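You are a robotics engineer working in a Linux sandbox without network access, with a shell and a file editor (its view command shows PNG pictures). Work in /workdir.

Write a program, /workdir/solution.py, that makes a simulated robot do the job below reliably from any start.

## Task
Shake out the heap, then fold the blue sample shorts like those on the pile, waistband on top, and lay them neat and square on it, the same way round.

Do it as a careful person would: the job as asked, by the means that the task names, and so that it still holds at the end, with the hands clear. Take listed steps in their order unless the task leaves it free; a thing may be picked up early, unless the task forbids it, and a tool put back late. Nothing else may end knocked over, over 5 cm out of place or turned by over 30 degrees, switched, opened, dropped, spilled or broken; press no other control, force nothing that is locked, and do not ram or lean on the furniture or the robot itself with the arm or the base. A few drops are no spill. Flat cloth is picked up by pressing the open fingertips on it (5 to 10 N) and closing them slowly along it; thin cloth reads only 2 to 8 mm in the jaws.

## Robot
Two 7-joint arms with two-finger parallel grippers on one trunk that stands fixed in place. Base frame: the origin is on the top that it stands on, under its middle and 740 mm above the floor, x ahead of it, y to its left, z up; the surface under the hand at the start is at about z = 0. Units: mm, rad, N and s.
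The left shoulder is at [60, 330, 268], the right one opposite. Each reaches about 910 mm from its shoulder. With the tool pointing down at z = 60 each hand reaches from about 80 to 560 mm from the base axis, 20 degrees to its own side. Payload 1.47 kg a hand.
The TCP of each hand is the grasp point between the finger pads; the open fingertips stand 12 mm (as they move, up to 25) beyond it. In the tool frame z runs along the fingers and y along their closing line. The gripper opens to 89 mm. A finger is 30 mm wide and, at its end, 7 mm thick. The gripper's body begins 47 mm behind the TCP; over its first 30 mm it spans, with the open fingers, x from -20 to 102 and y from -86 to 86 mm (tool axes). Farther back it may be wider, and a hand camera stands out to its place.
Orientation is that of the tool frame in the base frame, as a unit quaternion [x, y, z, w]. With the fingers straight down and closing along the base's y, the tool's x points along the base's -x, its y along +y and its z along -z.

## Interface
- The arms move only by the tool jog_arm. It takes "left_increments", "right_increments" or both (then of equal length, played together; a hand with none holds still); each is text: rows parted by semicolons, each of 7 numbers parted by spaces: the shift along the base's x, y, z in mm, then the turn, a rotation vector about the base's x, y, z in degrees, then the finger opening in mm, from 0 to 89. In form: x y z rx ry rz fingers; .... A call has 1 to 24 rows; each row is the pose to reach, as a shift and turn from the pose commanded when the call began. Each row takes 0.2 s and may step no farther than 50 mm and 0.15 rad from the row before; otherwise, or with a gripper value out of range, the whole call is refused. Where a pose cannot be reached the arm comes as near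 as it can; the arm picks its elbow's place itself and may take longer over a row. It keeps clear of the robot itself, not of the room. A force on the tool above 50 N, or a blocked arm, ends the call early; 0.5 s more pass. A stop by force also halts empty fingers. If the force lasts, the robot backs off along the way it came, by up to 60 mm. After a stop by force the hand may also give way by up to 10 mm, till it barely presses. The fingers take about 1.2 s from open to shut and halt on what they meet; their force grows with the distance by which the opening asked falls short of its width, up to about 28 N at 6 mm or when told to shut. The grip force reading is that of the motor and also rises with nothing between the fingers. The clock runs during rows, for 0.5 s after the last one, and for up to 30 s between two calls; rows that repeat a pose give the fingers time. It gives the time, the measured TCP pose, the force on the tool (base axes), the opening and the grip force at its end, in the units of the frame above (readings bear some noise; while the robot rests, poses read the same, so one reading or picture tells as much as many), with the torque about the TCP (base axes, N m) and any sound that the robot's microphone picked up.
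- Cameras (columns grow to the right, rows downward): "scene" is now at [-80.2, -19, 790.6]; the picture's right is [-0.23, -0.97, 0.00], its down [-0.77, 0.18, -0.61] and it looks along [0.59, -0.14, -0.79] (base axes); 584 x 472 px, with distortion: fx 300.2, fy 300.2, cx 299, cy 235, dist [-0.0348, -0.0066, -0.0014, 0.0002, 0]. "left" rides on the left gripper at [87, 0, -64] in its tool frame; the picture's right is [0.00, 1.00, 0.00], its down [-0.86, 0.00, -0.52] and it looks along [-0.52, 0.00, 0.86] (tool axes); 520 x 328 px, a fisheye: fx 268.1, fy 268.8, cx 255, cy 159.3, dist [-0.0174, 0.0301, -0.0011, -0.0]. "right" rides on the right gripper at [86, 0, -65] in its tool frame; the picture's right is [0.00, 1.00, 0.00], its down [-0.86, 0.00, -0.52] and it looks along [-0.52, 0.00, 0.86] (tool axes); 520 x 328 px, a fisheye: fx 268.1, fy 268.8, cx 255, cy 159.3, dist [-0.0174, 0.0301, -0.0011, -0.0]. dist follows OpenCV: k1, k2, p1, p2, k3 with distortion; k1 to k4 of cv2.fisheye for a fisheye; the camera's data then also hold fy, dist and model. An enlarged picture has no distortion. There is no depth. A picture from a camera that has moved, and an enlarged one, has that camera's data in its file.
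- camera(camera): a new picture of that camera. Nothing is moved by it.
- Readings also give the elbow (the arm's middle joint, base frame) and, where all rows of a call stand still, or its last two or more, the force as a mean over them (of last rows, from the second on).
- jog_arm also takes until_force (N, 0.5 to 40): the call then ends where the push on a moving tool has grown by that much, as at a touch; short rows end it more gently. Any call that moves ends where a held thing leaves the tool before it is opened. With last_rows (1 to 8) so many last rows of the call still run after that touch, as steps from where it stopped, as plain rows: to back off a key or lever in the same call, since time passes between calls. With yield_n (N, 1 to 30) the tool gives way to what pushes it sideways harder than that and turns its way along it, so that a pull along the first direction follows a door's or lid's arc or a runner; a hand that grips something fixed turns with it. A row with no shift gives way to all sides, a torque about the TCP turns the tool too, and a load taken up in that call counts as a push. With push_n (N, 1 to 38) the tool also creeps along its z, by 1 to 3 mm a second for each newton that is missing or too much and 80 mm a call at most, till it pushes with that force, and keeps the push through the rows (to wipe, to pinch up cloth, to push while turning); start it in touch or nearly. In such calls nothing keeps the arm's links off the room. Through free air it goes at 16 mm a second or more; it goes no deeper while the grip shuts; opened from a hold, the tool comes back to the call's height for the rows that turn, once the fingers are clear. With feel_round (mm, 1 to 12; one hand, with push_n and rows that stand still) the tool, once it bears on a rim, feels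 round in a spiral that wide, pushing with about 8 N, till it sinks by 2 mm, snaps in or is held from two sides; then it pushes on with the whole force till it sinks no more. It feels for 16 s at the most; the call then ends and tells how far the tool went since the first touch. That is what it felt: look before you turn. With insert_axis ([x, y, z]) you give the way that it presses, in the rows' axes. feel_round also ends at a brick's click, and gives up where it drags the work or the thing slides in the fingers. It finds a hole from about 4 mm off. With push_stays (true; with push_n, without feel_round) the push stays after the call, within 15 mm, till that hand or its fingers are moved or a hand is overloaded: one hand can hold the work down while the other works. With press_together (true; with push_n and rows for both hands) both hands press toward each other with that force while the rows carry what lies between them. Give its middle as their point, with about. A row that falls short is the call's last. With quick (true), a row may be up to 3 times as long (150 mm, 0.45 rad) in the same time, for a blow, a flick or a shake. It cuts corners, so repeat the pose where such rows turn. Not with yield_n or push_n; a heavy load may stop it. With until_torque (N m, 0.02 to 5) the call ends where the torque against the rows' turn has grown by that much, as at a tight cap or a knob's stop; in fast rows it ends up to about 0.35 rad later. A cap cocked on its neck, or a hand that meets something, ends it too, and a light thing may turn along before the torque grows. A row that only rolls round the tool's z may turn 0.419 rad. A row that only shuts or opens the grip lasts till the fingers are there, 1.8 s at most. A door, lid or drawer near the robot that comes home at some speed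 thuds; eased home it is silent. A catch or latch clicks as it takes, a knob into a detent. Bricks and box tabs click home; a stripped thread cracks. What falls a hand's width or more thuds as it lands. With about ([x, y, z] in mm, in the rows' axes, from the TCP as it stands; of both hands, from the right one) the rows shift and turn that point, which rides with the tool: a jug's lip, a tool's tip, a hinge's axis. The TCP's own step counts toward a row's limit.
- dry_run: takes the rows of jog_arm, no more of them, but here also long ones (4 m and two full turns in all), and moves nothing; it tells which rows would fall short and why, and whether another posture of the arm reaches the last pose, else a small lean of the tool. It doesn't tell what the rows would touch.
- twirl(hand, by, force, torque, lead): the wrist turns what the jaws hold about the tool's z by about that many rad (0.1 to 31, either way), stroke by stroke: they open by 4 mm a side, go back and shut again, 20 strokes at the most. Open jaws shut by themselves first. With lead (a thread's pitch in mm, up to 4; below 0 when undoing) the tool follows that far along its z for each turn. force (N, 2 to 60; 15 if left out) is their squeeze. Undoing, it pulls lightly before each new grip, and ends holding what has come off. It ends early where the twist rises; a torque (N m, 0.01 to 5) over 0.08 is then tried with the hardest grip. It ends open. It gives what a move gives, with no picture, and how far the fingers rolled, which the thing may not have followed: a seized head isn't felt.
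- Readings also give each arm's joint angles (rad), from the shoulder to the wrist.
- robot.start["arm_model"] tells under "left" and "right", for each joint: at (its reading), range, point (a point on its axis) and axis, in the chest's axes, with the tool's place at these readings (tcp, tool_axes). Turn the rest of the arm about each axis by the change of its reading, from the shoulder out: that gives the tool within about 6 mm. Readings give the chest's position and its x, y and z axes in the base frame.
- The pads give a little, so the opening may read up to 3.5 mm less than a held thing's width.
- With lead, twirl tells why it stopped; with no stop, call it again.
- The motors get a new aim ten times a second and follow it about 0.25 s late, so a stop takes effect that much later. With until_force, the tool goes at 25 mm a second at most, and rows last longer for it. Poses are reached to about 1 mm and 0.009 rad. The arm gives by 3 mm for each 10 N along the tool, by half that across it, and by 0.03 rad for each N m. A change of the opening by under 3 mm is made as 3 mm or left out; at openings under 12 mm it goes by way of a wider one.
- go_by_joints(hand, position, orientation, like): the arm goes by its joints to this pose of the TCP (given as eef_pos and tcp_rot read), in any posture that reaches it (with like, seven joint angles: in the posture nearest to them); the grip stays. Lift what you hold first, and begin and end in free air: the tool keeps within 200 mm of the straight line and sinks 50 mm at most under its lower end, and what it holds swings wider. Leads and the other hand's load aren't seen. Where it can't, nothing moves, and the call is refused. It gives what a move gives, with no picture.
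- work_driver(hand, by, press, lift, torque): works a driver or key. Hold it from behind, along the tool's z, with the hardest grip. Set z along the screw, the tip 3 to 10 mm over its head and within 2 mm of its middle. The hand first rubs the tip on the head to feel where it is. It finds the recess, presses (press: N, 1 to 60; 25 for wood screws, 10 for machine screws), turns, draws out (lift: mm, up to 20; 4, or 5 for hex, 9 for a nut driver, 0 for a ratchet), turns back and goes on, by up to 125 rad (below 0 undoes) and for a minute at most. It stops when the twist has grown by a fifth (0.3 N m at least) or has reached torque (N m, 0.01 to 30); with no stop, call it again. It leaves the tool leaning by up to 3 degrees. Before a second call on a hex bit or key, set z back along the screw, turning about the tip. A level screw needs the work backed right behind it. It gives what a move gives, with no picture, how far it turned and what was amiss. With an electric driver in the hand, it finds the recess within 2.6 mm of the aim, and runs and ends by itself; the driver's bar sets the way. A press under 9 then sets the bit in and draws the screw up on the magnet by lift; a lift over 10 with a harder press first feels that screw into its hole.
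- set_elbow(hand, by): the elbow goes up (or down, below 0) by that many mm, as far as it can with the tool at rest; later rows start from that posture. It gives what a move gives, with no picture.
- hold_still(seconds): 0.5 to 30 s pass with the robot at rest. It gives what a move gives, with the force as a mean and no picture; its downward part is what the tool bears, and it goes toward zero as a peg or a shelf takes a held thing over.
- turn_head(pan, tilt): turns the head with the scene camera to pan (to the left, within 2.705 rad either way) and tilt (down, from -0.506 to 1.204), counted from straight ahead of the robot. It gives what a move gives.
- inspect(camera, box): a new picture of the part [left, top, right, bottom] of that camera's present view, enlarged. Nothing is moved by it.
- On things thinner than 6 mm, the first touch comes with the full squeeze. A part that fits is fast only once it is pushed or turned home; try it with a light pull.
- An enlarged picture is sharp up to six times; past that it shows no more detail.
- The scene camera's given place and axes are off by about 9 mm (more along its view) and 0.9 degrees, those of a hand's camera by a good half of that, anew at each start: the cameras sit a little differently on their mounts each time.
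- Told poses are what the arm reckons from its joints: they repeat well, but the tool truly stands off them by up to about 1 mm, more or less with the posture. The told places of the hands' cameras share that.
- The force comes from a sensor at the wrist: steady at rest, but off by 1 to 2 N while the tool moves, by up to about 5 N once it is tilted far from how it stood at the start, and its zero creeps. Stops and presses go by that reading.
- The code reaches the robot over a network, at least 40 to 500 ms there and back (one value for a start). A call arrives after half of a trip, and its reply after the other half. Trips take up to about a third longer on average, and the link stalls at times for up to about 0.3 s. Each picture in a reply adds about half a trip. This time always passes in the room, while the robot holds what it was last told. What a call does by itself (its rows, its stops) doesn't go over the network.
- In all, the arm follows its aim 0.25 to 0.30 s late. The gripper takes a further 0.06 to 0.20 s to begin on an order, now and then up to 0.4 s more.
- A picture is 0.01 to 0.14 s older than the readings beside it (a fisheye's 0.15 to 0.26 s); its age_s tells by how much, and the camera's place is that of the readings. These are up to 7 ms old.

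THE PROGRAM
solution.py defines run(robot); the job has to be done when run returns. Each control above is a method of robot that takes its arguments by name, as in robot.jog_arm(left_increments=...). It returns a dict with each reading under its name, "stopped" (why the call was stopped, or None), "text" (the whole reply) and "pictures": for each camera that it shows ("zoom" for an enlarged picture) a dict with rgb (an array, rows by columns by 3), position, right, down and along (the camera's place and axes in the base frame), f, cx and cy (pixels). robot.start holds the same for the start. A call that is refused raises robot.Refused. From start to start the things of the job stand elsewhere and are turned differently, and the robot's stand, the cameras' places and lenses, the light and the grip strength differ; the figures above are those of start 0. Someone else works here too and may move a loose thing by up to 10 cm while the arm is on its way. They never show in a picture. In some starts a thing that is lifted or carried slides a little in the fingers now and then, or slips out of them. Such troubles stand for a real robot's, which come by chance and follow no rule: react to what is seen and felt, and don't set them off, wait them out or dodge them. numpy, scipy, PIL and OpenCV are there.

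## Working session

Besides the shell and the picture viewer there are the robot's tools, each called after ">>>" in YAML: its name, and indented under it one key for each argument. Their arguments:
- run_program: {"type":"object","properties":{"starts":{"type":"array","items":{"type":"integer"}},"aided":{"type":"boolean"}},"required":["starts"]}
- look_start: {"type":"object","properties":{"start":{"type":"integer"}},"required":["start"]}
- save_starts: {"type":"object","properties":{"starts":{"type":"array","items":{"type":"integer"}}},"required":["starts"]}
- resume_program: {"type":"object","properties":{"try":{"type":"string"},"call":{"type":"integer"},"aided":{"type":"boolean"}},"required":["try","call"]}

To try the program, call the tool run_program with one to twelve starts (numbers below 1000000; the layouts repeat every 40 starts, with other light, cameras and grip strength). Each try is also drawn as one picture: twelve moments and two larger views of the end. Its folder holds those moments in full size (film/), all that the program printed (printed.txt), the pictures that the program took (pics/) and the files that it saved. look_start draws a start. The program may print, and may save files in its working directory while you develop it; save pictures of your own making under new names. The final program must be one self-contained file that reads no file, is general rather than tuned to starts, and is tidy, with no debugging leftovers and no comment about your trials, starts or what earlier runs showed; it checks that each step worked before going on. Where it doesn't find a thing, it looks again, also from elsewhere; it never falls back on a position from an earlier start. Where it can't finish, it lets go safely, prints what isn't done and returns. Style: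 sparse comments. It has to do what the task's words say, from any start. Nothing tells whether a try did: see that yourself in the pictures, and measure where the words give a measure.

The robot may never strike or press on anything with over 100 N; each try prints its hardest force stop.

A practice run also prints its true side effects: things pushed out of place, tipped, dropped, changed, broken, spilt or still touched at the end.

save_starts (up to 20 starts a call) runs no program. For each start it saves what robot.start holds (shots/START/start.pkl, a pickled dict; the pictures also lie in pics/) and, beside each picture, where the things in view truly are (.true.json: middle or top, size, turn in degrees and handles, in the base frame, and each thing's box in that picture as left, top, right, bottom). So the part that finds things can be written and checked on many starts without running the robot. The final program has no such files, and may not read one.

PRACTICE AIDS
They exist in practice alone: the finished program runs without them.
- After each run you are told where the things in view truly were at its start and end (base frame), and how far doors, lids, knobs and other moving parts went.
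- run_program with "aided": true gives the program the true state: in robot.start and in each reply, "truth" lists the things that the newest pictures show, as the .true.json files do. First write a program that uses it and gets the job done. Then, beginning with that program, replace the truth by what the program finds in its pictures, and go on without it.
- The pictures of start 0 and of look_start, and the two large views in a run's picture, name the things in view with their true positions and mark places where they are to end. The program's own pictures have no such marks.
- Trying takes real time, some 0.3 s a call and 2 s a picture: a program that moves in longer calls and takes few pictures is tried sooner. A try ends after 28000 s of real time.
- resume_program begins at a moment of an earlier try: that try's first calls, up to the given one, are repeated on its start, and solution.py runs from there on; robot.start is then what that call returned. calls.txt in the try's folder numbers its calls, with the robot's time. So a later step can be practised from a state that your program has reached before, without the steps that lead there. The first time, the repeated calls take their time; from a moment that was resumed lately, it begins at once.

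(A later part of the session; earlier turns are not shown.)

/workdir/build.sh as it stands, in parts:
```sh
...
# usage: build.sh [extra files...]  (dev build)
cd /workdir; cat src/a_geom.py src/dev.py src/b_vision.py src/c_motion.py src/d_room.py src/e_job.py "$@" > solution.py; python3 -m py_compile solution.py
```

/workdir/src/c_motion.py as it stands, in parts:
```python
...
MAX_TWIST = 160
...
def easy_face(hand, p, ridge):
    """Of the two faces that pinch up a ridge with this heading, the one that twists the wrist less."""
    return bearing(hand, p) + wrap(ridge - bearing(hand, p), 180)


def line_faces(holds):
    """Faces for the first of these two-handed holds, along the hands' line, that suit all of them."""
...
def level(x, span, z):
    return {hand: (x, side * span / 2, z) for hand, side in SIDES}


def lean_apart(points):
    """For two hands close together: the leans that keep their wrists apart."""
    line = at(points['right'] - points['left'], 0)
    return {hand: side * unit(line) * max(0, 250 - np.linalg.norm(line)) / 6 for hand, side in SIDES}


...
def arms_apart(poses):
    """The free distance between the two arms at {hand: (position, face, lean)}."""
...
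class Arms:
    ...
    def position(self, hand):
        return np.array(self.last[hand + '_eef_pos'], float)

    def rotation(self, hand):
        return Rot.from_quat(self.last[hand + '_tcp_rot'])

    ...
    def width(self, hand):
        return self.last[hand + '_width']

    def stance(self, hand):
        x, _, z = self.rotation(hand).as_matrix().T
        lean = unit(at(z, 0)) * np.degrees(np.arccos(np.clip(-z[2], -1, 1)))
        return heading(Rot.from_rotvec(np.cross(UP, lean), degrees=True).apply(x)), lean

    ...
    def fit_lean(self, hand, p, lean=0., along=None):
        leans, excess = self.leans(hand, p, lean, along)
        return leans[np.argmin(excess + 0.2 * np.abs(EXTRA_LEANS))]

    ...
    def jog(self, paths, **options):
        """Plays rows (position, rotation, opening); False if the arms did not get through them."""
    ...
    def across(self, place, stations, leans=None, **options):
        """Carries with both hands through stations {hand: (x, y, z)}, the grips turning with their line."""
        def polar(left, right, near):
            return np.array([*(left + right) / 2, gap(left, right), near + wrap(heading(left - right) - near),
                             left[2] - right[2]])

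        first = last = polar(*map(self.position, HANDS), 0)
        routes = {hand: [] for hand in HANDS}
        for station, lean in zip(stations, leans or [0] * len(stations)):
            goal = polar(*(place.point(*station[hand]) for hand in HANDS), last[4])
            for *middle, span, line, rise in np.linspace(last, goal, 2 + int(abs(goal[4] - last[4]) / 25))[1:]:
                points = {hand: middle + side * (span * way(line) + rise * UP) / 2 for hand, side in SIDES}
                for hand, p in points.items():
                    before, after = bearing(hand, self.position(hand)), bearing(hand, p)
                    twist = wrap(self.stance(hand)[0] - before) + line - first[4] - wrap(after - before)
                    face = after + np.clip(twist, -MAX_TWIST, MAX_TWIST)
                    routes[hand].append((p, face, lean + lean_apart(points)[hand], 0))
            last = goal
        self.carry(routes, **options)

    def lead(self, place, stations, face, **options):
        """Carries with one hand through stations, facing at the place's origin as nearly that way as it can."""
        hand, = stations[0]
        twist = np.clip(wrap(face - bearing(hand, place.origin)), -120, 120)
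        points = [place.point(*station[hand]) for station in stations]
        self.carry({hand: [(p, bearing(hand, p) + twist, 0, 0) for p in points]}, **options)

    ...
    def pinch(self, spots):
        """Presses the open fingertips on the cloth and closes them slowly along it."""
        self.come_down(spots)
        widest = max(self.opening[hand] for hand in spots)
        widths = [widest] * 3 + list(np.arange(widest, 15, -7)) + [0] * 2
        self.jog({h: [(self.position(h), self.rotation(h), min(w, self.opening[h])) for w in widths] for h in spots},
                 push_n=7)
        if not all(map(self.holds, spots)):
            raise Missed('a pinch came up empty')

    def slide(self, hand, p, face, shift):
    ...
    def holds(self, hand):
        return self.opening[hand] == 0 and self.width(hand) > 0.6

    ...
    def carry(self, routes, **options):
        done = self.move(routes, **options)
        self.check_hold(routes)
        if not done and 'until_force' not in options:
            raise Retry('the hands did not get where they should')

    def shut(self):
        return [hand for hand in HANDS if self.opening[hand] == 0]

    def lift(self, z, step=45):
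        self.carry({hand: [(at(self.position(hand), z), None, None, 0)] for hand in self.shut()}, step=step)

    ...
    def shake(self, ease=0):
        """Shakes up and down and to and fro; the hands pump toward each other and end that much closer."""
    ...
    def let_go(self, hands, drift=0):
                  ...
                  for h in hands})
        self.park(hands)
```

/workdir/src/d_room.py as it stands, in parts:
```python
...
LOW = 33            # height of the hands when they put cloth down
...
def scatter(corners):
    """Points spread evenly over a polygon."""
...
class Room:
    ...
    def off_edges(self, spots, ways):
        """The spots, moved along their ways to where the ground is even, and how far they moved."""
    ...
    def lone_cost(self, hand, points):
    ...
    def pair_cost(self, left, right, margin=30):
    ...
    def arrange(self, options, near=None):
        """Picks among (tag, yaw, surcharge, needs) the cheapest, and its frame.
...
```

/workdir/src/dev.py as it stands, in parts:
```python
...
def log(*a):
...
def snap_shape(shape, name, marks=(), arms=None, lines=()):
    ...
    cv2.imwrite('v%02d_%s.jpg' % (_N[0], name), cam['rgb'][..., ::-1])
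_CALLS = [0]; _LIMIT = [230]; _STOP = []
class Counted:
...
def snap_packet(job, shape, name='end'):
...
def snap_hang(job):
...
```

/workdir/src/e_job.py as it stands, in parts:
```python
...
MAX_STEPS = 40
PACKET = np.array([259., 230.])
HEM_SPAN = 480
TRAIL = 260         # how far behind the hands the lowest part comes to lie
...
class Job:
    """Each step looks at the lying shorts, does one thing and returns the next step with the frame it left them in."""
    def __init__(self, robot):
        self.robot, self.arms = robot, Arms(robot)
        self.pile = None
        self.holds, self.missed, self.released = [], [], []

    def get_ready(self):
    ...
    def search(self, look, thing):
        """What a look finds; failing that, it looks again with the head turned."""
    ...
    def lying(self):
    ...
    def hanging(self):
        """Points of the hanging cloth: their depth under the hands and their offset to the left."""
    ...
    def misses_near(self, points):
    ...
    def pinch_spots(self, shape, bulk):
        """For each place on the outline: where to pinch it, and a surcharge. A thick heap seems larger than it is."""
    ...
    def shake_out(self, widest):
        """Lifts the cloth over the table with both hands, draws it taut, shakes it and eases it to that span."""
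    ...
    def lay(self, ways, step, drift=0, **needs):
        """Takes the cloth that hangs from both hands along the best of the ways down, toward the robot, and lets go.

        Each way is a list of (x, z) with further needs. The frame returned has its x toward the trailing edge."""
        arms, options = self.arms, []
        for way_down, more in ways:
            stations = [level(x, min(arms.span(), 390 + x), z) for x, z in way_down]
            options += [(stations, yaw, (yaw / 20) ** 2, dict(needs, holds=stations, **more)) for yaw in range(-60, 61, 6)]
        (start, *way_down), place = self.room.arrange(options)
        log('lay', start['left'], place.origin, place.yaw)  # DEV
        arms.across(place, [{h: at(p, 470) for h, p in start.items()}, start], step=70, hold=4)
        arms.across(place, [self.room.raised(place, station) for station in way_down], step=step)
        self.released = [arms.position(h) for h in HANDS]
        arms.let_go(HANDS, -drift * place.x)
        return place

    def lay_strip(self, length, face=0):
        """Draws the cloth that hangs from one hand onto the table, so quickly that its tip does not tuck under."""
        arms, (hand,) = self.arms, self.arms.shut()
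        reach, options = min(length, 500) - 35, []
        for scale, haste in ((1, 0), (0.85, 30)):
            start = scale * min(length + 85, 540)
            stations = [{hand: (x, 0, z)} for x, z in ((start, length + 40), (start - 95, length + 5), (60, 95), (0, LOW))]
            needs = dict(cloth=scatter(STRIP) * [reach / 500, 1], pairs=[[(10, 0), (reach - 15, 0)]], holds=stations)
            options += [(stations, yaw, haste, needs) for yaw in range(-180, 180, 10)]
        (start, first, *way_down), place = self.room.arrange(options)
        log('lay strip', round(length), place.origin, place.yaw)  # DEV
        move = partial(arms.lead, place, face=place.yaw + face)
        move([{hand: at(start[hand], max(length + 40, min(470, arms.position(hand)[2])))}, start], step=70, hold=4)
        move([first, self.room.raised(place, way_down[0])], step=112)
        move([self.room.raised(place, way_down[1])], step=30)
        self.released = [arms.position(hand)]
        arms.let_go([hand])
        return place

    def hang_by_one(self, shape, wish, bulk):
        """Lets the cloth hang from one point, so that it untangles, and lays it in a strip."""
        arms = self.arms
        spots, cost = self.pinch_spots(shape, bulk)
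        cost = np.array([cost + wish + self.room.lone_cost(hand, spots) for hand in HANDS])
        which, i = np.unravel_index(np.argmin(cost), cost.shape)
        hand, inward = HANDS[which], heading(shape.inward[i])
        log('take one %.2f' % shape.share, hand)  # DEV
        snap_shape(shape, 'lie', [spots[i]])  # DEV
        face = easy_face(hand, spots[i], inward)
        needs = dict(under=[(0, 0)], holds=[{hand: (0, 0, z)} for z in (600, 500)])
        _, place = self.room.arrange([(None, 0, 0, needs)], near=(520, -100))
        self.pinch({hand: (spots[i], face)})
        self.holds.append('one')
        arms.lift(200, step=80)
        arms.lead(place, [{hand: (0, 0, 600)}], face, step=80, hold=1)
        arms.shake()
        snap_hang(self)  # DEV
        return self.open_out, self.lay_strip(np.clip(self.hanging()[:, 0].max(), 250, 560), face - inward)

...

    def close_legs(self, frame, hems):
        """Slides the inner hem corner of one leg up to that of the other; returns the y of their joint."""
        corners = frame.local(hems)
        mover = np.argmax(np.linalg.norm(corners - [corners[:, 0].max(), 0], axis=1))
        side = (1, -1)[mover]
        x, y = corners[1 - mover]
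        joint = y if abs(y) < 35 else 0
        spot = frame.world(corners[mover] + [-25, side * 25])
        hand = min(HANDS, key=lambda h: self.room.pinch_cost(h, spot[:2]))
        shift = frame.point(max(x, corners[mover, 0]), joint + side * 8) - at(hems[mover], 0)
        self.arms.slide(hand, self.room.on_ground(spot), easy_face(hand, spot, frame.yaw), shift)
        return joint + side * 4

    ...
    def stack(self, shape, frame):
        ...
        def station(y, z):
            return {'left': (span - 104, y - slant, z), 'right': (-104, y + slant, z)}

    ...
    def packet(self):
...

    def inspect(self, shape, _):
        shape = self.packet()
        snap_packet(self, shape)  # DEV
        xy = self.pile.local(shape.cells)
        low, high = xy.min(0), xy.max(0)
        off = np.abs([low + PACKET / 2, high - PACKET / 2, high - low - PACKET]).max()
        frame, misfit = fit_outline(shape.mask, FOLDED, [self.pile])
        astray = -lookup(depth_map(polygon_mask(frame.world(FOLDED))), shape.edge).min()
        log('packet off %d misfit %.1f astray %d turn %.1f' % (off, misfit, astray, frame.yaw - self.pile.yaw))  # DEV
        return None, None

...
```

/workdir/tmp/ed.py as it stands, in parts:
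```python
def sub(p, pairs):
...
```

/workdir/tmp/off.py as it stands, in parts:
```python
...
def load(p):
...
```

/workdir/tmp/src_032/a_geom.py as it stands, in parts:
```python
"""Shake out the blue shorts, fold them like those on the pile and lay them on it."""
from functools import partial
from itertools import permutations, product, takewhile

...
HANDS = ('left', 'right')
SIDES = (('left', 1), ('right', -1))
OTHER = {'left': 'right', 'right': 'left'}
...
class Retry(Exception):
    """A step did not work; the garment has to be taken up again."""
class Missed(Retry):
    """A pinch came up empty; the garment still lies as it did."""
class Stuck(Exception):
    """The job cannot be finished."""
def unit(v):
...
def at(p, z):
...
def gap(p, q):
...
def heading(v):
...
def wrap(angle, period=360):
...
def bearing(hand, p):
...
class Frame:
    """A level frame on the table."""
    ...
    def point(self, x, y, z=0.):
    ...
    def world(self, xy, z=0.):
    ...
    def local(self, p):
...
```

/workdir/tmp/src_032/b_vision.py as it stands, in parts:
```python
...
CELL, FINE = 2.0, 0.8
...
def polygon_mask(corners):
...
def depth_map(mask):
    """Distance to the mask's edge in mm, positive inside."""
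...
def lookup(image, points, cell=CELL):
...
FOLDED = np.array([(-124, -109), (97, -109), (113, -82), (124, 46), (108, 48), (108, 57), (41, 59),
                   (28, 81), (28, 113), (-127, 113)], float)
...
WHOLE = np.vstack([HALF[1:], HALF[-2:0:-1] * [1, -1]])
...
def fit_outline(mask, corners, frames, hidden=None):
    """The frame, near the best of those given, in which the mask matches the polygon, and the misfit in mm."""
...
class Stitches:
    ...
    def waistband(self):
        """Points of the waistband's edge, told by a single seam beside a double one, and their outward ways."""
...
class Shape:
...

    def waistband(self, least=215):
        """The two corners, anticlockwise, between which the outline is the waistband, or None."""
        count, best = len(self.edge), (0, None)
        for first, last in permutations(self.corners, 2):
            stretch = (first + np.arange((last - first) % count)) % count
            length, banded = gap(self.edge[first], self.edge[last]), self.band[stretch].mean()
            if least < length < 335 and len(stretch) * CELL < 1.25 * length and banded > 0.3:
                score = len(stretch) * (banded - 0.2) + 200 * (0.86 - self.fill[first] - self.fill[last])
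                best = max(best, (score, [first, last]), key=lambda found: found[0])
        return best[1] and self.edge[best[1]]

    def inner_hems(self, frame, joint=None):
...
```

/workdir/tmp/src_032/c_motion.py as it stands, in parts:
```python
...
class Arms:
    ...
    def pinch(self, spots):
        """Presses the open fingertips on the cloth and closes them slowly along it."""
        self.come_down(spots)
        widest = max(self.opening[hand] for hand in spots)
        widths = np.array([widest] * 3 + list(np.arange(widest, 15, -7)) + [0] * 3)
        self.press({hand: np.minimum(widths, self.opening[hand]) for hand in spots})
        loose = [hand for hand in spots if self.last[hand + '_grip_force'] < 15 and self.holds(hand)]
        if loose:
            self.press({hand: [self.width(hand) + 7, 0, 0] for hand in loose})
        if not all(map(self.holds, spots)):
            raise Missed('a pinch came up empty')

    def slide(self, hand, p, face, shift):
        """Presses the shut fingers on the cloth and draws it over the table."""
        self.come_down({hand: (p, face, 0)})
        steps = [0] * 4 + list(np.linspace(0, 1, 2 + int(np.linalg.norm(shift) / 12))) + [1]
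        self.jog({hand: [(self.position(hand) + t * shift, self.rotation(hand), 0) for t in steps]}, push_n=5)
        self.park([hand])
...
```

View /workdir/tmp/a.jpg

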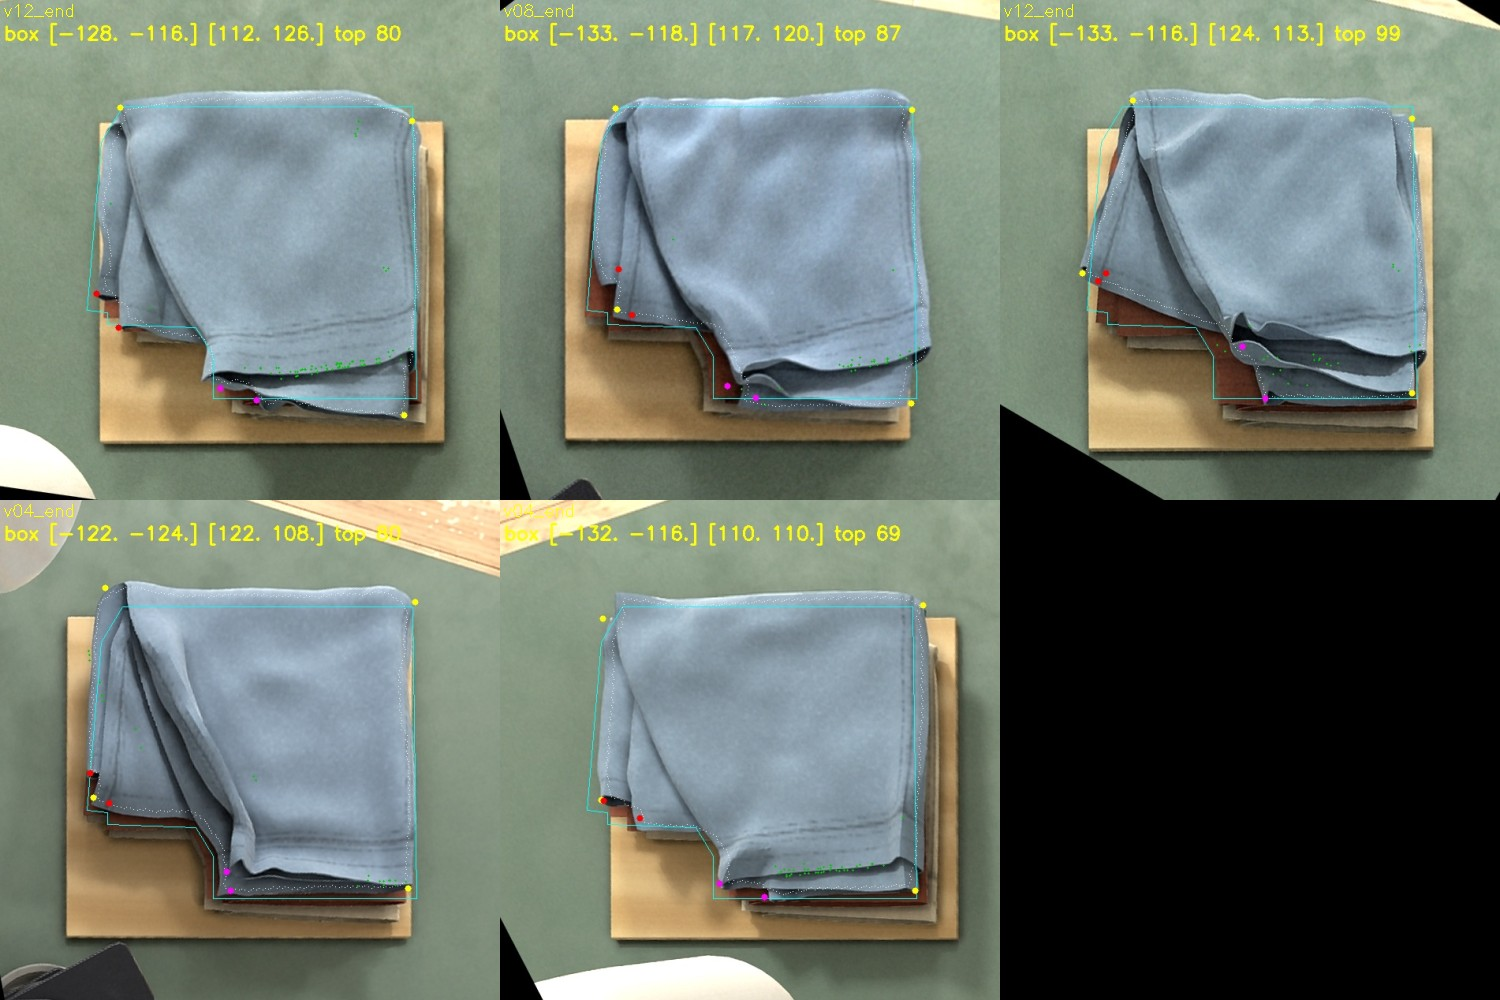

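```bash
cd /workdir; cat tmp/fake.py; cat tmp/off.py; sed -n 1,25p tmp/pol.py; ls shots | wc -l; ls shots/0 shots/0/pics; python3 -c "
import json;d=json.load(open('shots/0/pics/000_scene.true.json'));print(json.dumps(d)[:1800])"
```

```text
# a dry run of the motion code against a fake robot, with saved shapes for the looks
exec(open('/workdir/tmp/pol.py').read().split("if  __name__")[0])
import re,time
class Fake:
    class Refused(Exception): pass
    def __init__(s):
        s.r={'clock':0,'stopped':None,'text':''}
        for h in HANDS: s.r.update({h+'_eef_pos':PARKED[h],h+'_tcp_rot':tool_rotation(bearing(h,PARKED[h]),np.zeros(3)).as_quat(),h+'_width':89,h+'_grip_force':20,h+'_contact_force':[0,0,0],h+'_joint angles':[0]*7,h+'_elbow':[0,0,0]})
        s.start=dict(s.r)
    def jog_arm(s,**k):
        for h in HANDS:
            if h+'_increments' in k:
                R=np.array([[float(v) for v in r.split()] for r in k[h+'_increments'].split(';')]); assert len(R)<=24
                d=np.linalg.norm(np.diff(np.vstack([[0]*3,R[:,:3]]),axis=0),axis=1).max(); assert d<=(150 if k.get('quick') else 50),d
                q=Rot.from_rotvec(np.vstack([[0]*3,R[:,3:6]]),degrees=True); a=(q[1:]*q[:-1].inv()).magnitude().max(); assert a<=(0.45 if k.get('quick') else 0.15),a
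                s.r[h+'_eef_pos']=s.r[h+'_eef_pos']+R[-1,:3]; s.r[h+'_tcp_rot']=(q[-1]*Rot.from_quat(s.r[h+'_tcp_rot'])).as_quat(); s.r[h+'_width']=max(4,R[-1,6])
        s.r['clock']+=0.6+0.2*len(R); return dict(s.r)
log=lambda *a:None; log_jog=lambda *a:None; snap_shape=snap_hang=snap_half=lambda *a,**k:None
if __name__=='__main__':
  for folder in sys.argv[1:]:
    j=jobof('/workdir/runs/'+folder); j.robot=Fake(); t=j.arms.table; j.arms=j.room.arms=Arms(j.robot); j.arms.table=t
    j.hanging=lambda:np.array([(d,y) for d in range(40,370,5) for y in range(-140,141,5)])
    log=lambda *a:print('  ',*a); frame=None
    for f in sorted(glob.glob('/workdir/runs/'+folder+'/v*_lie.pkl')):
        t0=time.time(); c=j.robot.r['clock']; step,frame=j.open_out(get(f),frame); print(f[-12:],step.__name__,j.holds,'%.1f s cpu, %.0f s'%(time.time()-t0,j.robot.r['clock']-c))
    log=lambda *a:None
import sys,glob,json,os,pickle
src=''.join(open('/workdir/src/'+f).read() for f in ('a_geom.py','dev.py','b_vision.py','c_motion.py','d_room.py','e_job.py'))
exec(src)
def log(*a): print(*a)
def load(p):
    c={k:(np.array(v) if isinstance(v,list) else v) for k,v in json.load(open(p[:-4]+'.json')).items()}; c['rgb']=cv2.imread(p)[:,:,::-1]; return c
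def loadv(p):
    c=pickle.load(open(p,'rb')); c['rgb']=cv2.imdecode(c['rgb'],1); return c
def calib(s,use=(0,1,3,4,5)):
    fs=sorted(glob.glob(f'/workdir/runs/012_start{s}/pics/*zoom.png')); lg=json.load(open(f'/workdir/runs/012_start{s}/log.json')); S=[]
    for i,(f,(h,p,q,w)) in enumerate(zip(fs,lg)):
        if i not in use: continue
        c=load(f); p=np.array(p); R=Rot.from_quat(q); o=finger_offset(c,p,R,w)
        if o is not None: S.append((c,p+R.apply([0,0,6]),project(c,p+R.apply([0,0,6]))+o))
    return mount_error(S)
def fake(s):
    class R: start=None
    j=Job(R); sc=remounted(load(sorted(glob.glob(f'/workdir/runs/012_start{s}/pics/*scene.png'))[-1]),calib(s))
    class E:
        tint=table_colour(sc)
        whole=staticmethod(lambda:sc)
    j.eye=E; j.survey(); j.sc=sc; return j
exec(open('/workdir/tmp/st.py').read().split("if __name__")[0])
import builtins
def jobof(folder):
    class R: start=None
    j=Job(R); d=pickle.load(open(folder+'/job.pkl','rb'))
    class E:
        tint=d['tint']; told=d['told']; whole=staticmethod(lambda:d['cam'])
    j.eye=E; globals()['save_job']=lambda j:None; j.survey(); return j
if  __name__=='__main__':
  for folder in sorted(glob.glob('/workdir/runs/'+sys.argv[1])):
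    _l=log; log=lambda *a:None; j=jobof(folder); log=_l; out=[]
    for f in sorted(glob.glob(folder+'/v*_lie.pkl')):
        sh=get(f); C=np.array([to_map(sh,p) for p in sh.truth['own_corners']])
        log=lambda *a:None; pair,spots=j.choose_hold(sh); log=_l
        d=np.linalg.norm(spots[:,None]-C,axis=-1)
        out.append('%s %.2f %s len %d'%(f[-11:-8],sh.share,' '.join('HHWW'[k.argmin()]+'%d'%k.min() for k in d),gap(*sh.edge[pair])))
    print(folder[-8:],' | '.join(out))
40
shots/0:
pics
start.pkl

shots/0/pics:
000_left.json
000_left.png
000_left.true.json
000_right.json
000_right.png
000_right.true.json
000_scene.json
000_scene.png
000_scene.true.json
{"time_s": 0.0, "things": [{"name": "blue sample shorts", "centre": [486.0, -188.0, 32.0], "corners": [[540.0, -95.0, 9.0], [365.0, -119.0, 14.0], [476.0, -296.0, 73.0], [583.0, -251.0, 6.0]], "top_z": 105.0, "own_corners": [[429.0, -188.0, 1.0], [538.0, -258.0, 2.0], [548.0, -199.0, 2.0], [459.0, -96.0, 1.0]], "lies_open": 0.23, "neck": [565.0, -115.0, 4.0], "box": [275, 206, 342, 272]}, {"name": "folded shorts", "centre": [239.0, 113.0, 30.0], "size": [259.0, 230.0, 16.0], "yaw": 153.0, "tilt": 0, "foot_top_z": [22.0, 38.0], "box": [162, 277, 275, 381]}, {"name": "folded shorts", "centre": [242.0, 105.0, 14.0], "size": [259.0, 230.0, 16.0], "yaw": 151.0, "tilt": 0, "foot_top_z": [6.0, 22.0], "box": [208, 277, 279, 381]}, {"name": "sample board", "centre": [241.0, 107.0, 3.0], "size": [280.0, 260.0, 6.0], "yaw": 152.0, "tilt": 0, "foot_top_z": [0.0, 6.0], "box": [152, 274, 285, 398]}, {"name": "graded nest leaflet", "centre": [541.0, -827.0, 120.0], "size": [380.0, 178.0, 239.0], "yaw": 135.0, "tilt": 0, "foot_top_z": [0.0, 239.0], "box": [445, 162, 514, 186]}]}
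```

```bash
cd /workdir; cp -r src tmp/src_033; grep -h "^table" runs/033_start0/log.txt runs/033_start3/log.txt runs/033_start14/log.txt| head; python3 - <<'E'
import json
for s in range(40):
    d=json.load(open(f'/workdir/shots/{s}/pics/000_scene.true.json'))
    p=[t for t in d['things'] if t['name']=='folded shorts']; p=max(p,key=lambda t:t['centre'][2])
    print(s,p['centre'][:2],p['yaw'],end=' | ')
E
for s in 0 2 3 5 9 12 14 22 29 33 35 36; do grep -h "^table" runs/033_start$s/log.txt | head -1; done
```

```text
table [ 811. -159.    0.] 135.0 789.1311678041874 pile [237. 113.   0.] 151.78202293388335 1.3393225568525489
table [ 558. -386.    0.] 90.0 758.0 pile [304. 151.   0.] 80.9531781916181 2.286339799288267
table [ 812. -158.    0.] 135.0 790.5453813665604 pile [184. 158.   0.] 139.0741366808245 1.5135731787328939
0 [239.0, 113.0] 153.0 | 1 [234.0, 145.0] 150.0 | table [ 811. -159.    0.] 135.0 789.1311678041874 pile [237. 113.   0.] 151.78202293388335 1.3393225568525489
table [ 560. -390.    0.] 90.0 759.9999999999999 pile [371. 298.   0.] 91.02960673876396 2.4409727486558683
table [ 558. -386.    0.] 90.0 758.0 pile [304. 151.   0.] 80.9531781916181 2.286339799288267
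table [ 845. -123.    0.] 135.0 789.1311678041873 pile [287.  97.   0.] 144.5814203725264 1.522167020066299
table [ 845. -123.    0.] 135.0 790.5453813665604 pile [253. 117.   0.] 114.81796570172826 1.579158695204727
table [ 809. -153.    0.] 135.0 801.8590898655451 pile [194. 118.   0.] 133.14121303401083 1.8167909964414262
table [ 812. -158.    0.] 135.0 790.5453813665604 pile [184. 158.   0.] 139.0741366808245 1.5135731787328939
table [ 562. -388.    0.] 90.0 761.9999999999999 pile [315. 146.   0.] 103.22629782203406 1.8472986433590817
table [ 777. -123.    0.] 135.0 790.5453813665604 pile [213.  80.   0.] 141.58946470307046 1.404562040012281
table [ 810. -158.    0.] 135.0 790.5453813665604 pile [205. 127.   0.] 135.4427871717578 1.5253980469515427
table [ 560. -386.    0.] 90.0 759.9999999999999 pile [310. 158.   0.] 91.8602739649819 2.2561104337238977
table [ 558. -386.    0.] 90.0 758.0 pile [307. 214.   0.] 74.57924383588568 2.3943402099265136Traceback (most recent call last):
  File "<stdin>", line 4, in <module>
ValueError: max() iterable argument is empty
```

```bash
cd /workdir; ls runs/012_start0 | head -20; ls -d runs/0{01,02,03,04,05,06,07,08,09,10,11,12}_* | tr '\n' ' '; python3 - <<'E'
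import json,glob,pickle
out={}
for s in range(40):
    p=[]
    for f in glob.glob(f'/workdir/shots/{s}/pics/*.true.json'):
        p+=[t for t in json.load(open(f))['things'] if t['name']=='folded shorts']
    if p:
        p=max(p,key=lambda t:t['centre'][2]); out[s]=(p['centre'][:2],p['yaw'])
print(out)
E
```

```text
calls.txt
film
film.png
log.json
pics
printed.txt
solution.py
runs/002_start1 runs/004_start3 runs/005_start0 runs/005_start1 runs/005_start2 runs/006_start0 runs/007_start0 runs/008_start0 runs/009_start1 runs/009_start2 runs/010_start0 runs/011_start0 runs/012_start0 runs/012_start1 runs/012_start11 runs/012_start13 runs/012_start2 runs/012_start22 runs/012_start27 runs/012_start29 runs/012_start3 runs/012_start32 runs/012_start35 runs/012_start39 {0: ([239.0, 113.0], 153.0), 1: ([234.0, 145.0], 150.0), 3: ([306.0, 154.0], 82.0), 4: ([306.0, 280.0], 74.0), 5: ([288.0, 97.0], 146.0), 6: ([399.0, 283.0], 100.0), 7: ([325.0, 227.0], 66.0), 8: ([213.0, 167.0], 135.0), 9: ([255.0, 119.0], 116.0), 10: ([301.0, 263.0], 67.0), 11: ([214.0, 157.0], 159.0), 12: ([197.0, 114.0], 134.0), 13: ([325.0, 274.0], 73.0), 14: ([185.0, 159.0], 140.0), 15: ([332.0, 199.0], 108.0), 16: ([208.0, 138.0], 157.0), 17: ([228.0, 178.0], 135.0), 18: ([275.0, 134.0], 128.0), 19: ([303.0, 99.0], 129.0), 20: ([223.0, 139.0], 117.0), 21: ([259.0, 114.0], 142.0), 22: ([316.0, 148.0], 105.0), 23: ([224.0, 175.0], 138.0), 24: ([253.0, 130.0], 123.0), 25: ([217.0, 174.0], 132.0), 27: ([176.0, 139.0], 144.0), 28: ([268.0, 100.0], 138.0), 29: ([214.0, 80.0], 142.0), 30: ([295.0, 148.0], 134.0), 31: ([304.0, 124.0], 142.0), 32: ([321.0, 201.0], 67.0), 33: ([206.0, 128.0], 136.0), 34: ([185.0, 114.0], 135.0), 35: ([313.0, 160.0], 93.0), 36: ([310.0, 218.0], 76.0), 37: ([200.0, 112.0], 139.0),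 38: ([288.0, 120.0], 144.0), 39: ([301.0, 83.0], 131.0)}ls: cannot access 'runs/001_*': No such file or directory
ls: cannot access 'runs/003_*': No such file or directory
```

```bash
cd /workdir; grep -h RETRY runs/0{25,29,30,32}_*/log.txt | sort | uniq -c; grep -h -E "^    \[" runs/03[023]_*/log.txt | sed -E 's/[0-9.]+/N/g' | cut -c1-220 | sort | uniq -c | sort -rn | head -20
```

```text
      1 RETRY a corner is not where it should be
      8 RETRY a hand did not get to the cloth
      3 RETRY a pinch came up empty
      4 RETRY one leg lies over the other
      1 RETRY the cloth slipped out of the fingers
      3 RETRY the halves do not lie on each other
      8 RETRY the hands did not get where they should
      5 RETRY the layers do not come apart
      1 RETRY the legs do not stay together
      4 RETRY the shorts do not lie flat
     50     ["stopped in row N (left hand): the force on the tool changed by as much as was asked; the commanded pose now lies on the row's line, as far along as the tool got"]
     31     ["stopped in row N (right hand): the force on the tool changed by as much as was asked; the commanded pose now lies on the row's line, as far along as the tool got"]
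      8     ['the right forearm leant on something, up to N N', 'stopped in row N (right hand): the arm was blocked (forearm on something outside); the commanded pose is now the measured one']
      7     ['left hand out of reach, approached as far as the arm can: row N (row N: the arm would meet the other arm; short by N mm and N rad)']
      6     ['stopped in row N (left hand): the held thing left the tool; the commanded pose is now the measured one']
      4     ['stopped in row N (left hand): the force on the tool passed its limit at N N (the readings are from after the stop) (hand on the other arm); the commanded pose is now the measured one']
      3     ['the right forearm leant on something, up to N N']
      3     ['left hand out of reach, approached as far as the arm can: row N (row N: the arm would meet the other arm; short by N mm and N rad)', 'right hand out of reach, approached as far as the arm can: row N (row N: the arm
      2     ['stopped in row N (right hand): the force on the tool passed its limit at N N (the readings are from after the stop) (hand on the other arm); the commanded pose is now the measured one']
      2     ['stopped in row N (left hand): the force on the tool passed its limit at N N (the readings are from after the stop); the commanded pose is now the measured one']
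      1     ['right hand out of reach, approached as far as the arm can: row N (row N: the arm would meet the other arm; short by N mm and N rad)']
```

```bash
cd /workdir; cat > tmp/e1.py <<'E'
exec(open('/workdir/tmp/ed.py').read())
sub('src/b_vision.py',[
('''    def waistband(self, least=215):
        """The two corners, anticlockwise, between which the outline is the waistband, or None."""
        count, best = len(self.edge), (0, None)
        for first, last in permutations(self.corners, 2):
            stretch = (first + np.arange((last - first) % count)) % count
            length, banded = gap(self.edge[first], self.edge[last]), self.band[stretch].mean()
            if least < length < 335 and len(stretch) * CELL < 1.25 * length and banded > 0.3:
                score = len(stretch) * (banded - 0.2) + 200 * (0.86 - self.fill[first] - self.fill[last])
                best = max(best, (score, [first, last]), key=lambda found: found[0])
        return best[1] and self.edge[best[1]]
''','''    def waistband(self, expected):
        """The two corners, anticlockwise, between which the outline is the waistband, or None.

        Less evidence will do on that part of the outline where it is expected."""
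        count, best = len(self.edge), (0, None)
        for ends in map(list, permutations(self.corners, 2)):
            stretch = (ends[0] + np.arange((ends[1] - ends[0]) % count)) % count
            length, banded, dull = gap(*self.edge[ends]), self.band[stretch].mean(), self.fill[ends]
            bulge = Frame(self.edge[ends[0]], heading(np.diff(self.edge[ends], axis=0)[0])).local(self.edge[stretch])[:, 1]
            likely = expected[ends].all() and banded > 0.12 and np.ptp(bulge) < 75
            sure = banded > 0.6 and dull.max() < 0.385 and np.ptp(bulge) < 45
            if 215 < length < 330 and len(stretch) * CELL < 1.25 * length and (likely or sure):
                score = len(stretch) * banded + 200 * (0.86 - dull.sum())
                best = max(best, (score, ends), key=lambda found: found[0])
        return best[1] and self.edge[best[1]]
''')])
sub('src/c_motion.py',[
('''def lean_apart(points):
    """For two hands close together: the leans that keep their wrists apart."""
    line = at(points['right'] - points['left'], 0)
    return {hand: side * unit(line) * max(0, 250 - np.linalg.norm(line)) / 6 for hand, side in SIDES}
''','''def lean_apart(points, extra=0):
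    """For two hands close together: the leans that keep their wrists apart."""
    line = at(points['right'] - points['left'], 0)
    return {hand: side * unit(line) * (extra + max(0, 250 - np.linalg.norm(line)) / 6) for hand, side in SIDES}
'''),
('''                for hand, p in points.items():
                    before, after = bearing(hand, self.position(hand)), bearing(hand, p)
                    twist = wrap(self.stance(hand)[0] - before) + line - first[4] - wrap(after - before)
                    face = after + np.clip(twist, -MAX_TWIST, MAX_TWIST)
                    routes[hand].append((p, face, lean + lean_apart(points)[hand], 0))
            last = goal
        self.carry(routes, **options)
''','''                faces = {}
                for hand, p in points.items():
                    before, after = bearing(hand, self.position(hand)), bearing(hand, p)
                    twist = wrap(self.stance(hand)[0] - before) + line - first[4] - wrap(after - before)
                    faces[hand] = after + np.clip(twist, -MAX_TWIST, MAX_TWIST)
                for hand, pose in self.side_by_side(points, faces, lean).items():
                    routes[hand].append((*pose, 0))
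            last = goal
        self.carry(routes, **options)

    def side_by_side(self, points, faces, lean):
        """Poses for both hands, leaning apart as far as they have to."""
        for extra in range(0, 25, 4):
            poses = {h: (p, faces[h], self.fit_lean(h, p, lean + lean_apart(points, extra)[h])) for h, p in points.items()}
            if arms_apart(poses) > 14:
                break
        return poses
'''),
('''        self.jog({h: [(self.position(h), self.rotation(h), min(w, self.opening[h])) for w in widths] for h in spots},
                 push_n=7)
        if not all(map(self.holds, spots)):
            raise Missed('a pinch came up empty')
''','''        self.press({hand: np.minimum(widths, self.opening[hand]) for hand in spots})
        loose = [hand for hand in spots if self.holds(hand) and self.last[hand + '_grip_force'] < 15]
        if loose:
            _V[0] += 1; V = (_V[0] + int(self.table.origin[0])) % 3; before = {h: (self.width(h), self.last[h + '_grip_force']) for h in loose}  # DEV
            self.press({hand: [(self.width(hand) + 7, self.width(hand) + 3.2, max(5.5, self.width(hand) + 0.5))[V], 0, 0] for hand in loose})
            for h in loose: log('REPRESS', V, *before[h], '->', self.width(h), self.last[h + '_grip_force'])  # DEV
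        if not all(map(self.holds, spots)):
            raise Missed('a pinch came up empty')

    def press(self, openings):
        self.jog({h: [(self.position(h), self.rotation(h), w) for w in widths] for h, widths in openings.items()}, push_n=7)
''')])
sub('src/dev.py',[("_CALLS = [0]; _LIMIT = [230]; _STOP = []","_CALLS = [0]; _LIMIT = [330]; _STOP = []; _V = [0]")])
s=open('src/e_job.py').read()
a=s.index("    def hang_by_one("); b=s.index("    def close_legs(")
new='''    def hang_by_one(self, shape, wish, what, bulk=0.2):
        """Lets the cloth hang from one point, so that it untangles, and lays it in a strip."""
        arms = self.arms
        spots, cost = self.pinch_spots(shape, bulk)
        cost = np.array([cost + wish + self.room.lone_cost(hand, spots) for hand in HANDS])
        which, i = np.unravel_index(np.argmin(cost), cost.shape)
        hand, inward = HANDS[which], heading(shape.inward[i])
        log('take one %.2f' % shape.share, what)  # DEV
        snap_shape(shape, 'lie', [spots[i]])  # DEV
        face = easy_face(hand, spots[i], inward)
        needs = dict(under=[(0, 0)], holds=[{hand: (0, 0, z)} for z in (600, 500)])
        _, place = self.room.arrange([(None, 0, 0, needs)], near=(520, -100))
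        self.pinch({hand: (spots[i], face)})
        self.holds.append(what if wish[i] < wish.min() + 45 else 'corner')
        arms.lift(200, step=80)
        arms.lead(place, [{hand: (0, 0, 600)}], face, step=80, hold=1)
        arms.shake()
        snap_hang(self)  # DEV
        return self.open_out, self.lay_strip(np.clip(self.hanging()[:, 0].max(), 250, 560), face - inward)

    def hang_by_two(self, shape, hem, other):
        """Lets the cloth hang from two corners and lays it down; the frame returned starts at the first of them."""
        spots, cost = self.pinch_spots(shape, 0.2)
        some = np.arange(0, len(spots), 3)
        left, right = (some[k].ravel() for k in np.indices((len(some),) * 2))
        cost = (np.array([hem[left] + other[right], other[left] + hem[right]])
                + cost[left] + cost[right] + self.room.pair_cost(spots[left], spots[right]))
        which, best = np.unravel_index(np.argmin(cost), cost.shape)
        pair = left[best], right[best]
        log('take two %.2f' % shape.share, round(gap(*spots[list(pair)])))  # DEV
        snap_shape(shape, 'lie', spots[list(pair)])  # DEV
        self.pinch({h: (spots[i], easy_face(h, spots[i], heading(shape.inward[i]))) for h, i in zip(HANDS, pair)})
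        self.holds.append('hems')
        self.shake_out(HEM_SPAN)
        points = self.hanging()
        length, hem_y = min(points[:, 0].max(), 350), 195 * SIDES[which][1]
        # Drawn in over the table's edge, the lowest part cannot tuck under.
        ways = [([(x, 420), (x, length - 115), (70, length - 115), (0, LOW)],
                 dict(beyond=[(x - 60, y) for y in (-130, 0, 130)])) for x in range(380, 570, 60)]
        cloth = points[::len(points) // 60] * [(TRAIL + 20) / points[:, 0].max(), 1]
        place = self.lay(ways, 42, cloth=cloth, pairs=[[(TRAIL, 125), (TRAIL, -125)]])
        return self.open_out, Frame(place.point(0, hem_y), place.yaw)

    def waist_hold(self, shape, expected):
        """Where left and right pinch the ends of the waistband and to which side the legs lie, or None."""
        ends = shape.waistband(expected)
        repeats = len(list(takewhile('waist'.__eq__, self.holds[::-1])))
        if ends is None or shape.share < (0.42, 0.7, 0.85, np.inf)[repeats] or self.misses_near(ends).max() > 1:
            return None
        along = unit(ends[1] - ends[0])
        down, inward = along @ [[0, 1], [-1, 0]], np.array([along, -along])
        spots = ends + 18 * inward + 24 * down + 10 * self.misses_near(ends)[:, None] * (inward + down)
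        spots, _ = self.room.off_edges(spots, inward)
        cost, side = min((self.room.pair_cost(*spots[::side]), side) for side in (1, -1))
        log('waist cost', round(cost), round(gap(*ends)), round(gap(*spots)))  # DEV
        return (spots[::side], side) if cost < 200 and gap(*spots) > 175 else None

    def spread(self, shape, spots, side):
        """Takes both ends of the waistband and draws the shorts out flat, the legs away from the robot."""
        log('take waist %.2f' % shape.share, round(gap(*spots)), 'side', side)  # DEV
        snap_shape(shape, 'lie', spots)  # DEV
        hold = {h: at(p, 0) for h, p in zip(HANDS, spots)}
        faces = line_faces([hold, {h: np.array(p) for h, p in level(400, 260, 0).items()}])
        self.pinch({h: (p, faces[h]) for h, p in zip(HANDS, spots)})
        self.holds.append('waist')
        self.shake_out(300)
        # Shorts that were turned over are let go from higher up, or the waistband would curl under.
        last, drift = ((35, 80), 45) if side < 0 else ((0, LOW), 0)
        return self.halve, self.lay([([(460, 415), (365, 380), (70, 105), last], {})], 28, drift,
                                    cloth=scatter(WHOLE) - [25, 0], pairs=[[(-10, 0), (320, 0)]],
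                                    bare=[(320, y) for y in (-70, 0, 70)])

    def open_out(self, shape, frame):
        """Works from corner to corner: hung by any corner a hem is lowest, hung by both hems the waistband."""
        if frame is None:
            frame, self.holds = Frame((0, 0), 0), ['nothing']
        x, y = frame.local(shape.edge).T
        last = self.holds[-1]
        expected = (last == 'hems') & (x > x.max() - 120) | (last == 'waist') & (x < x.min() + 100)
        hold = self.waist_hold(shape, expected)
        if hold:
            return self.spread(shape, *hold)
        dull = 250 * np.maximum(0, shape.fill - 0.29)
        if last == 'nothing':
            return self.hang_by_one(shape, dull, 'corner', np.clip((0.55 - shape.share) / 0.25, 0, 1))
        low = dull + 70 * maximum_filter1d(shape.band, 31, mode='wrap') - x
        kept = dull + 0.7 * np.hypot(x, y)
        if last == 'waist' and shape.share > 0.7:
            return self.hang_by_two(shape, low - y, low + y)
        if last == 'hems':
            return self.hang_by_one(shape, kept, 'hem')
        tips = [np.argmin(low), np.argmin(kept)]
        at_waist = maximum_filter1d(shape.band, 91, mode='wrap')[tips]
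        full_length = gap(*shape.edge[tips]) > 440
        log('length', round(gap(*shape.edge[tips])), at_waist)  # DEV
        if last == 'hem' and full_length and not at_waist[1]:
            return self.hang_by_two(shape, low, kept)
        return self.hang_by_one(shape, low, 'hem' if full_length or not at_waist[0] else 'corner')

'''
s=s[:a]+new+s[b:]
a=s.index("    def inspect(")
s=s[:a]+'''    def inspect(self, *_):
        """Accepts the folded shorts if they have the pile's outline, size and place."""
        shape = self.packet()
        if shape is None:
            raise Retry('the shorts do not lie on the pile')
        snap_packet(self, shape)  # DEV
        xy = self.pile.local(shape.cells)
        proud = np.array([-xy.min(0), xy.max(0)]) - PACKET / 2
        frame, misfit = fit_outline(shape.mask, FOLDED, [self.pile])
        astray = -lookup(depth_map(polygon_mask(frame.world(FOLDED))), shape.edge).min()
        log('packet', proud.ravel(), 'misfit %.1f astray %d turn %.1f' % (misfit, astray, frame.yaw - self.pile.yaw))  # DEV
        if proud.max() > 13 or min(proud.min(), proud.sum(0).min()) < -21 or abs(frame.yaw - self.pile.yaw) > 6:
            raise Retry('the folded shorts are not square with the pile')
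        if misfit > 8 or astray > 14:
            raise Retry('the fold is not neat')
        return None, None

    def put_down(self):
        """Gets whatever still hangs from a hand safely onto the table, and clears the hands."""
        arms = self.arms
        for _ in range(3):
            holding = [h for h in HANDS if arms.holds(h)]
            if all(arms.position(h)[2] < 110 and lookup(self.room.top, arms.position(h)) > 0 for h in holding):
                break
            hand = max(holding, key=arms.width)
            with suppress(Retry, self.robot.Refused):
                arms.let_go([OTHER[hand]])
                arms.lift(max(300, arms.position(hand)[2]))
                self.holds = ['corner']
                return self.lay_strip(520)
        with suppress(self.robot.Refused):
            arms.let_go(HANDS)

    def work(self):
        self.get_ready()
        step, frame, misses = self.open_out, None, 0
        for _ in range(MAX_STEPS):
            self.search(self.survey, 'the pile')
            log('STEP', step.__name__, 'after call', _CALLS[0], 't', self.arms.last['clock'])  # DEV
            if self.arms.last['clock'] > _LIMIT[0] and step == self.open_out: raise Stuck('time')  # DEV
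            try:
                step, frame = step(self.lying(), frame)
                misses = 0
            except (Retry, self.robot.Refused) as trouble:
                print(f'Trying again: {trouble}.')
                log('RETRY', trouble)  # DEV
                misses += 1
                lies_open = step == self.halve and not self.arms.shut()
                strip = self.put_down()
                if not isinstance(trouble, Missed) or misses > 2:
                    step, frame = self.open_out, frame if lies_open else strip
            if step is None:
                return
        raise Stuck('the shorts did not come to lie neatly')


def run(robot):
    robot = Counted(robot)  # DEV
    job = Job(robot)
    try:
        job.work()
    except Exception as trouble:
        import traceback; log(traceback.format_exc())  # DEV
        job.put_down()
        print(f'Not done: the shorts are not folded on the pile, as {trouble}.')
    else:
        print('The shorts lie folded on the pile.')
'''
open('src/e_job.py','w').write(s)
sub('src/e_job.py',[
("self.holds, self.missed, self.released = [], [], []","self.holds, self.missed = [], []"),
("        self.released = [arms.position(h) for h in HANDS]\n",""),
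("        self.released = [arms.position(hand)]\n",""),
("return {'left': (span - 104, y - slant, z), 'right': (-104, y + slant, z)}","return {'left': (span - 100, y - slant, z), 'right': (-100, y + slant, z)}"),
])
sub('src/a_geom.py',[("from functools import partial\nfrom itertools import permutations, product, takewhile","from contextlib import suppress\nfrom functools import partial\nfrom itertools import permutations, takewhile")])
E
python3 tmp/e1.py && ./build.sh && grep -n "product" src/*.py; python3 tmp/fake.py 033_start3 033_start5
```

```text
   take one 0.26 corner
   arrange 18 Non [280. -95.   0.] 0.0
   arrange 4 [{' [ 340. -245.    0.] 60.0
   lay strip 365 [ 340. -245.    0.] 60.0
/v01_lie.pkl open_out ['nothing', 'corner'] 2.6 s cpu, 21 s
   length 504 [False  True]
   take one 0.49 hem
   arrange 18 Non [280. -95.   0.] 0.0
   arrange 4 [{' [ 340. -245.    0.] 60.0
   lay strip 365 [ 340. -245.    0.] 60.0
/v03_lie.pkl open_out ['nothing', 'corner', 'hem'] 2.6 s cpu, 20 s
   length 457 [False False]
   take two 0.63 411
   arrange 0 Non [ 325. -200.    0.] 0.0
   arrange 11 [{' [ 235. -170.    0.] 6.0
   lay (440, 240.0, 420) [ 235. -170.    0.] 6.0
/v05_lie.pkl open_out ['nothing', 'corner', 'hem', 'hems'] 3.5 s cpu, 24 s
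   waist cost 5 268 232
   take waist 0.66 232 side -1
   twists [60, 120]
   arrange 0 Non [ 370. -110.    0.] 0.0
   arrange 31 [{' [190. -95.   0.] 6.0
   lay (460, 150.0, 415) [190. -95.   0.] 6.0
/v07_lie.pkl halve ['nothing', 'corner', 'hem', 'hems', 'waist'] 1.3 s cpu, 24 s
   take one 0.29 corner
   arrange 11 Non [490. -65.   0.] 0.0
   arrange 0 [{' [565.  70.   0.] -90.0
   lay strip 365 [565.  70.   0.] -90.0
/v01_lie.pkl open_out ['nothing', 'corner'] 2.6 s cpu, 20 s
   length 364 [False False]
   take one 0.40 hem
   arrange 11 Non [490. -65.   0.] 0.0
   arrange 0 [{' [565.  70.   0.] -90.0
   lay strip 365 [565.  70.   0.] -90.0
/v03_lie.pkl open_out ['nothing', 'corner', 'hem'] 2.5 s cpu, 21 s
   length 287 [False False]
   take one 0.45 hem
   arrange 11 Non [490. -65.   0.] 0.0
   arrange 0 [{' [565.  70.   0.] -90.0
   lay strip 365 [565.  70.   0.] -90.0
/v05_lie.pkl open_out ['nothing', 'corner', 'hem', 'hem'] 2.6 s cpu, 21 s
   length 272 [False  True]
   take one 0.68 hem
   arrange 20 Non [490. -65.   0.] 0.0
   arrange 0 [{' [ 445. -215.    0.] 70.0
   lay strip 365 [ 445. -215.    0.] 70.0
/v07_lie.pkl open_out ['nothing', 'corner', 'hem', 'hem', 'hem'] 2.9 s cpu, 20 s
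   length 385 [False  True]
   take one 0.85 hem
   arrange 20 Non [490. -65.   0.] 0.0
   arrange 0 [{' [ 445. -215.    0.] 70.0
   lay strip 365 [ 445. -215.    0.] 70.0
/v10_lie.pkl open_out ['nothing', 'corner', 'hem', 'hem', 'hem', 'hem'] 2.5 s cpu, 22 s
   length 474 [False False]
   take two 0.72 427
   arrange 3 Non [490. -65.   0.] 10.0
   arrange 76 [{' [295. -20.   0.] 42.0
   lay (380, 239.99696852252114, 420) [295. -20.   0.] 42.0
/v12_lie.pkl open_out ['nothing', 'corner', 'hem', 'hem', 'hem', 'hem', 'hems'] 3.6 s cpu, 24 s
```

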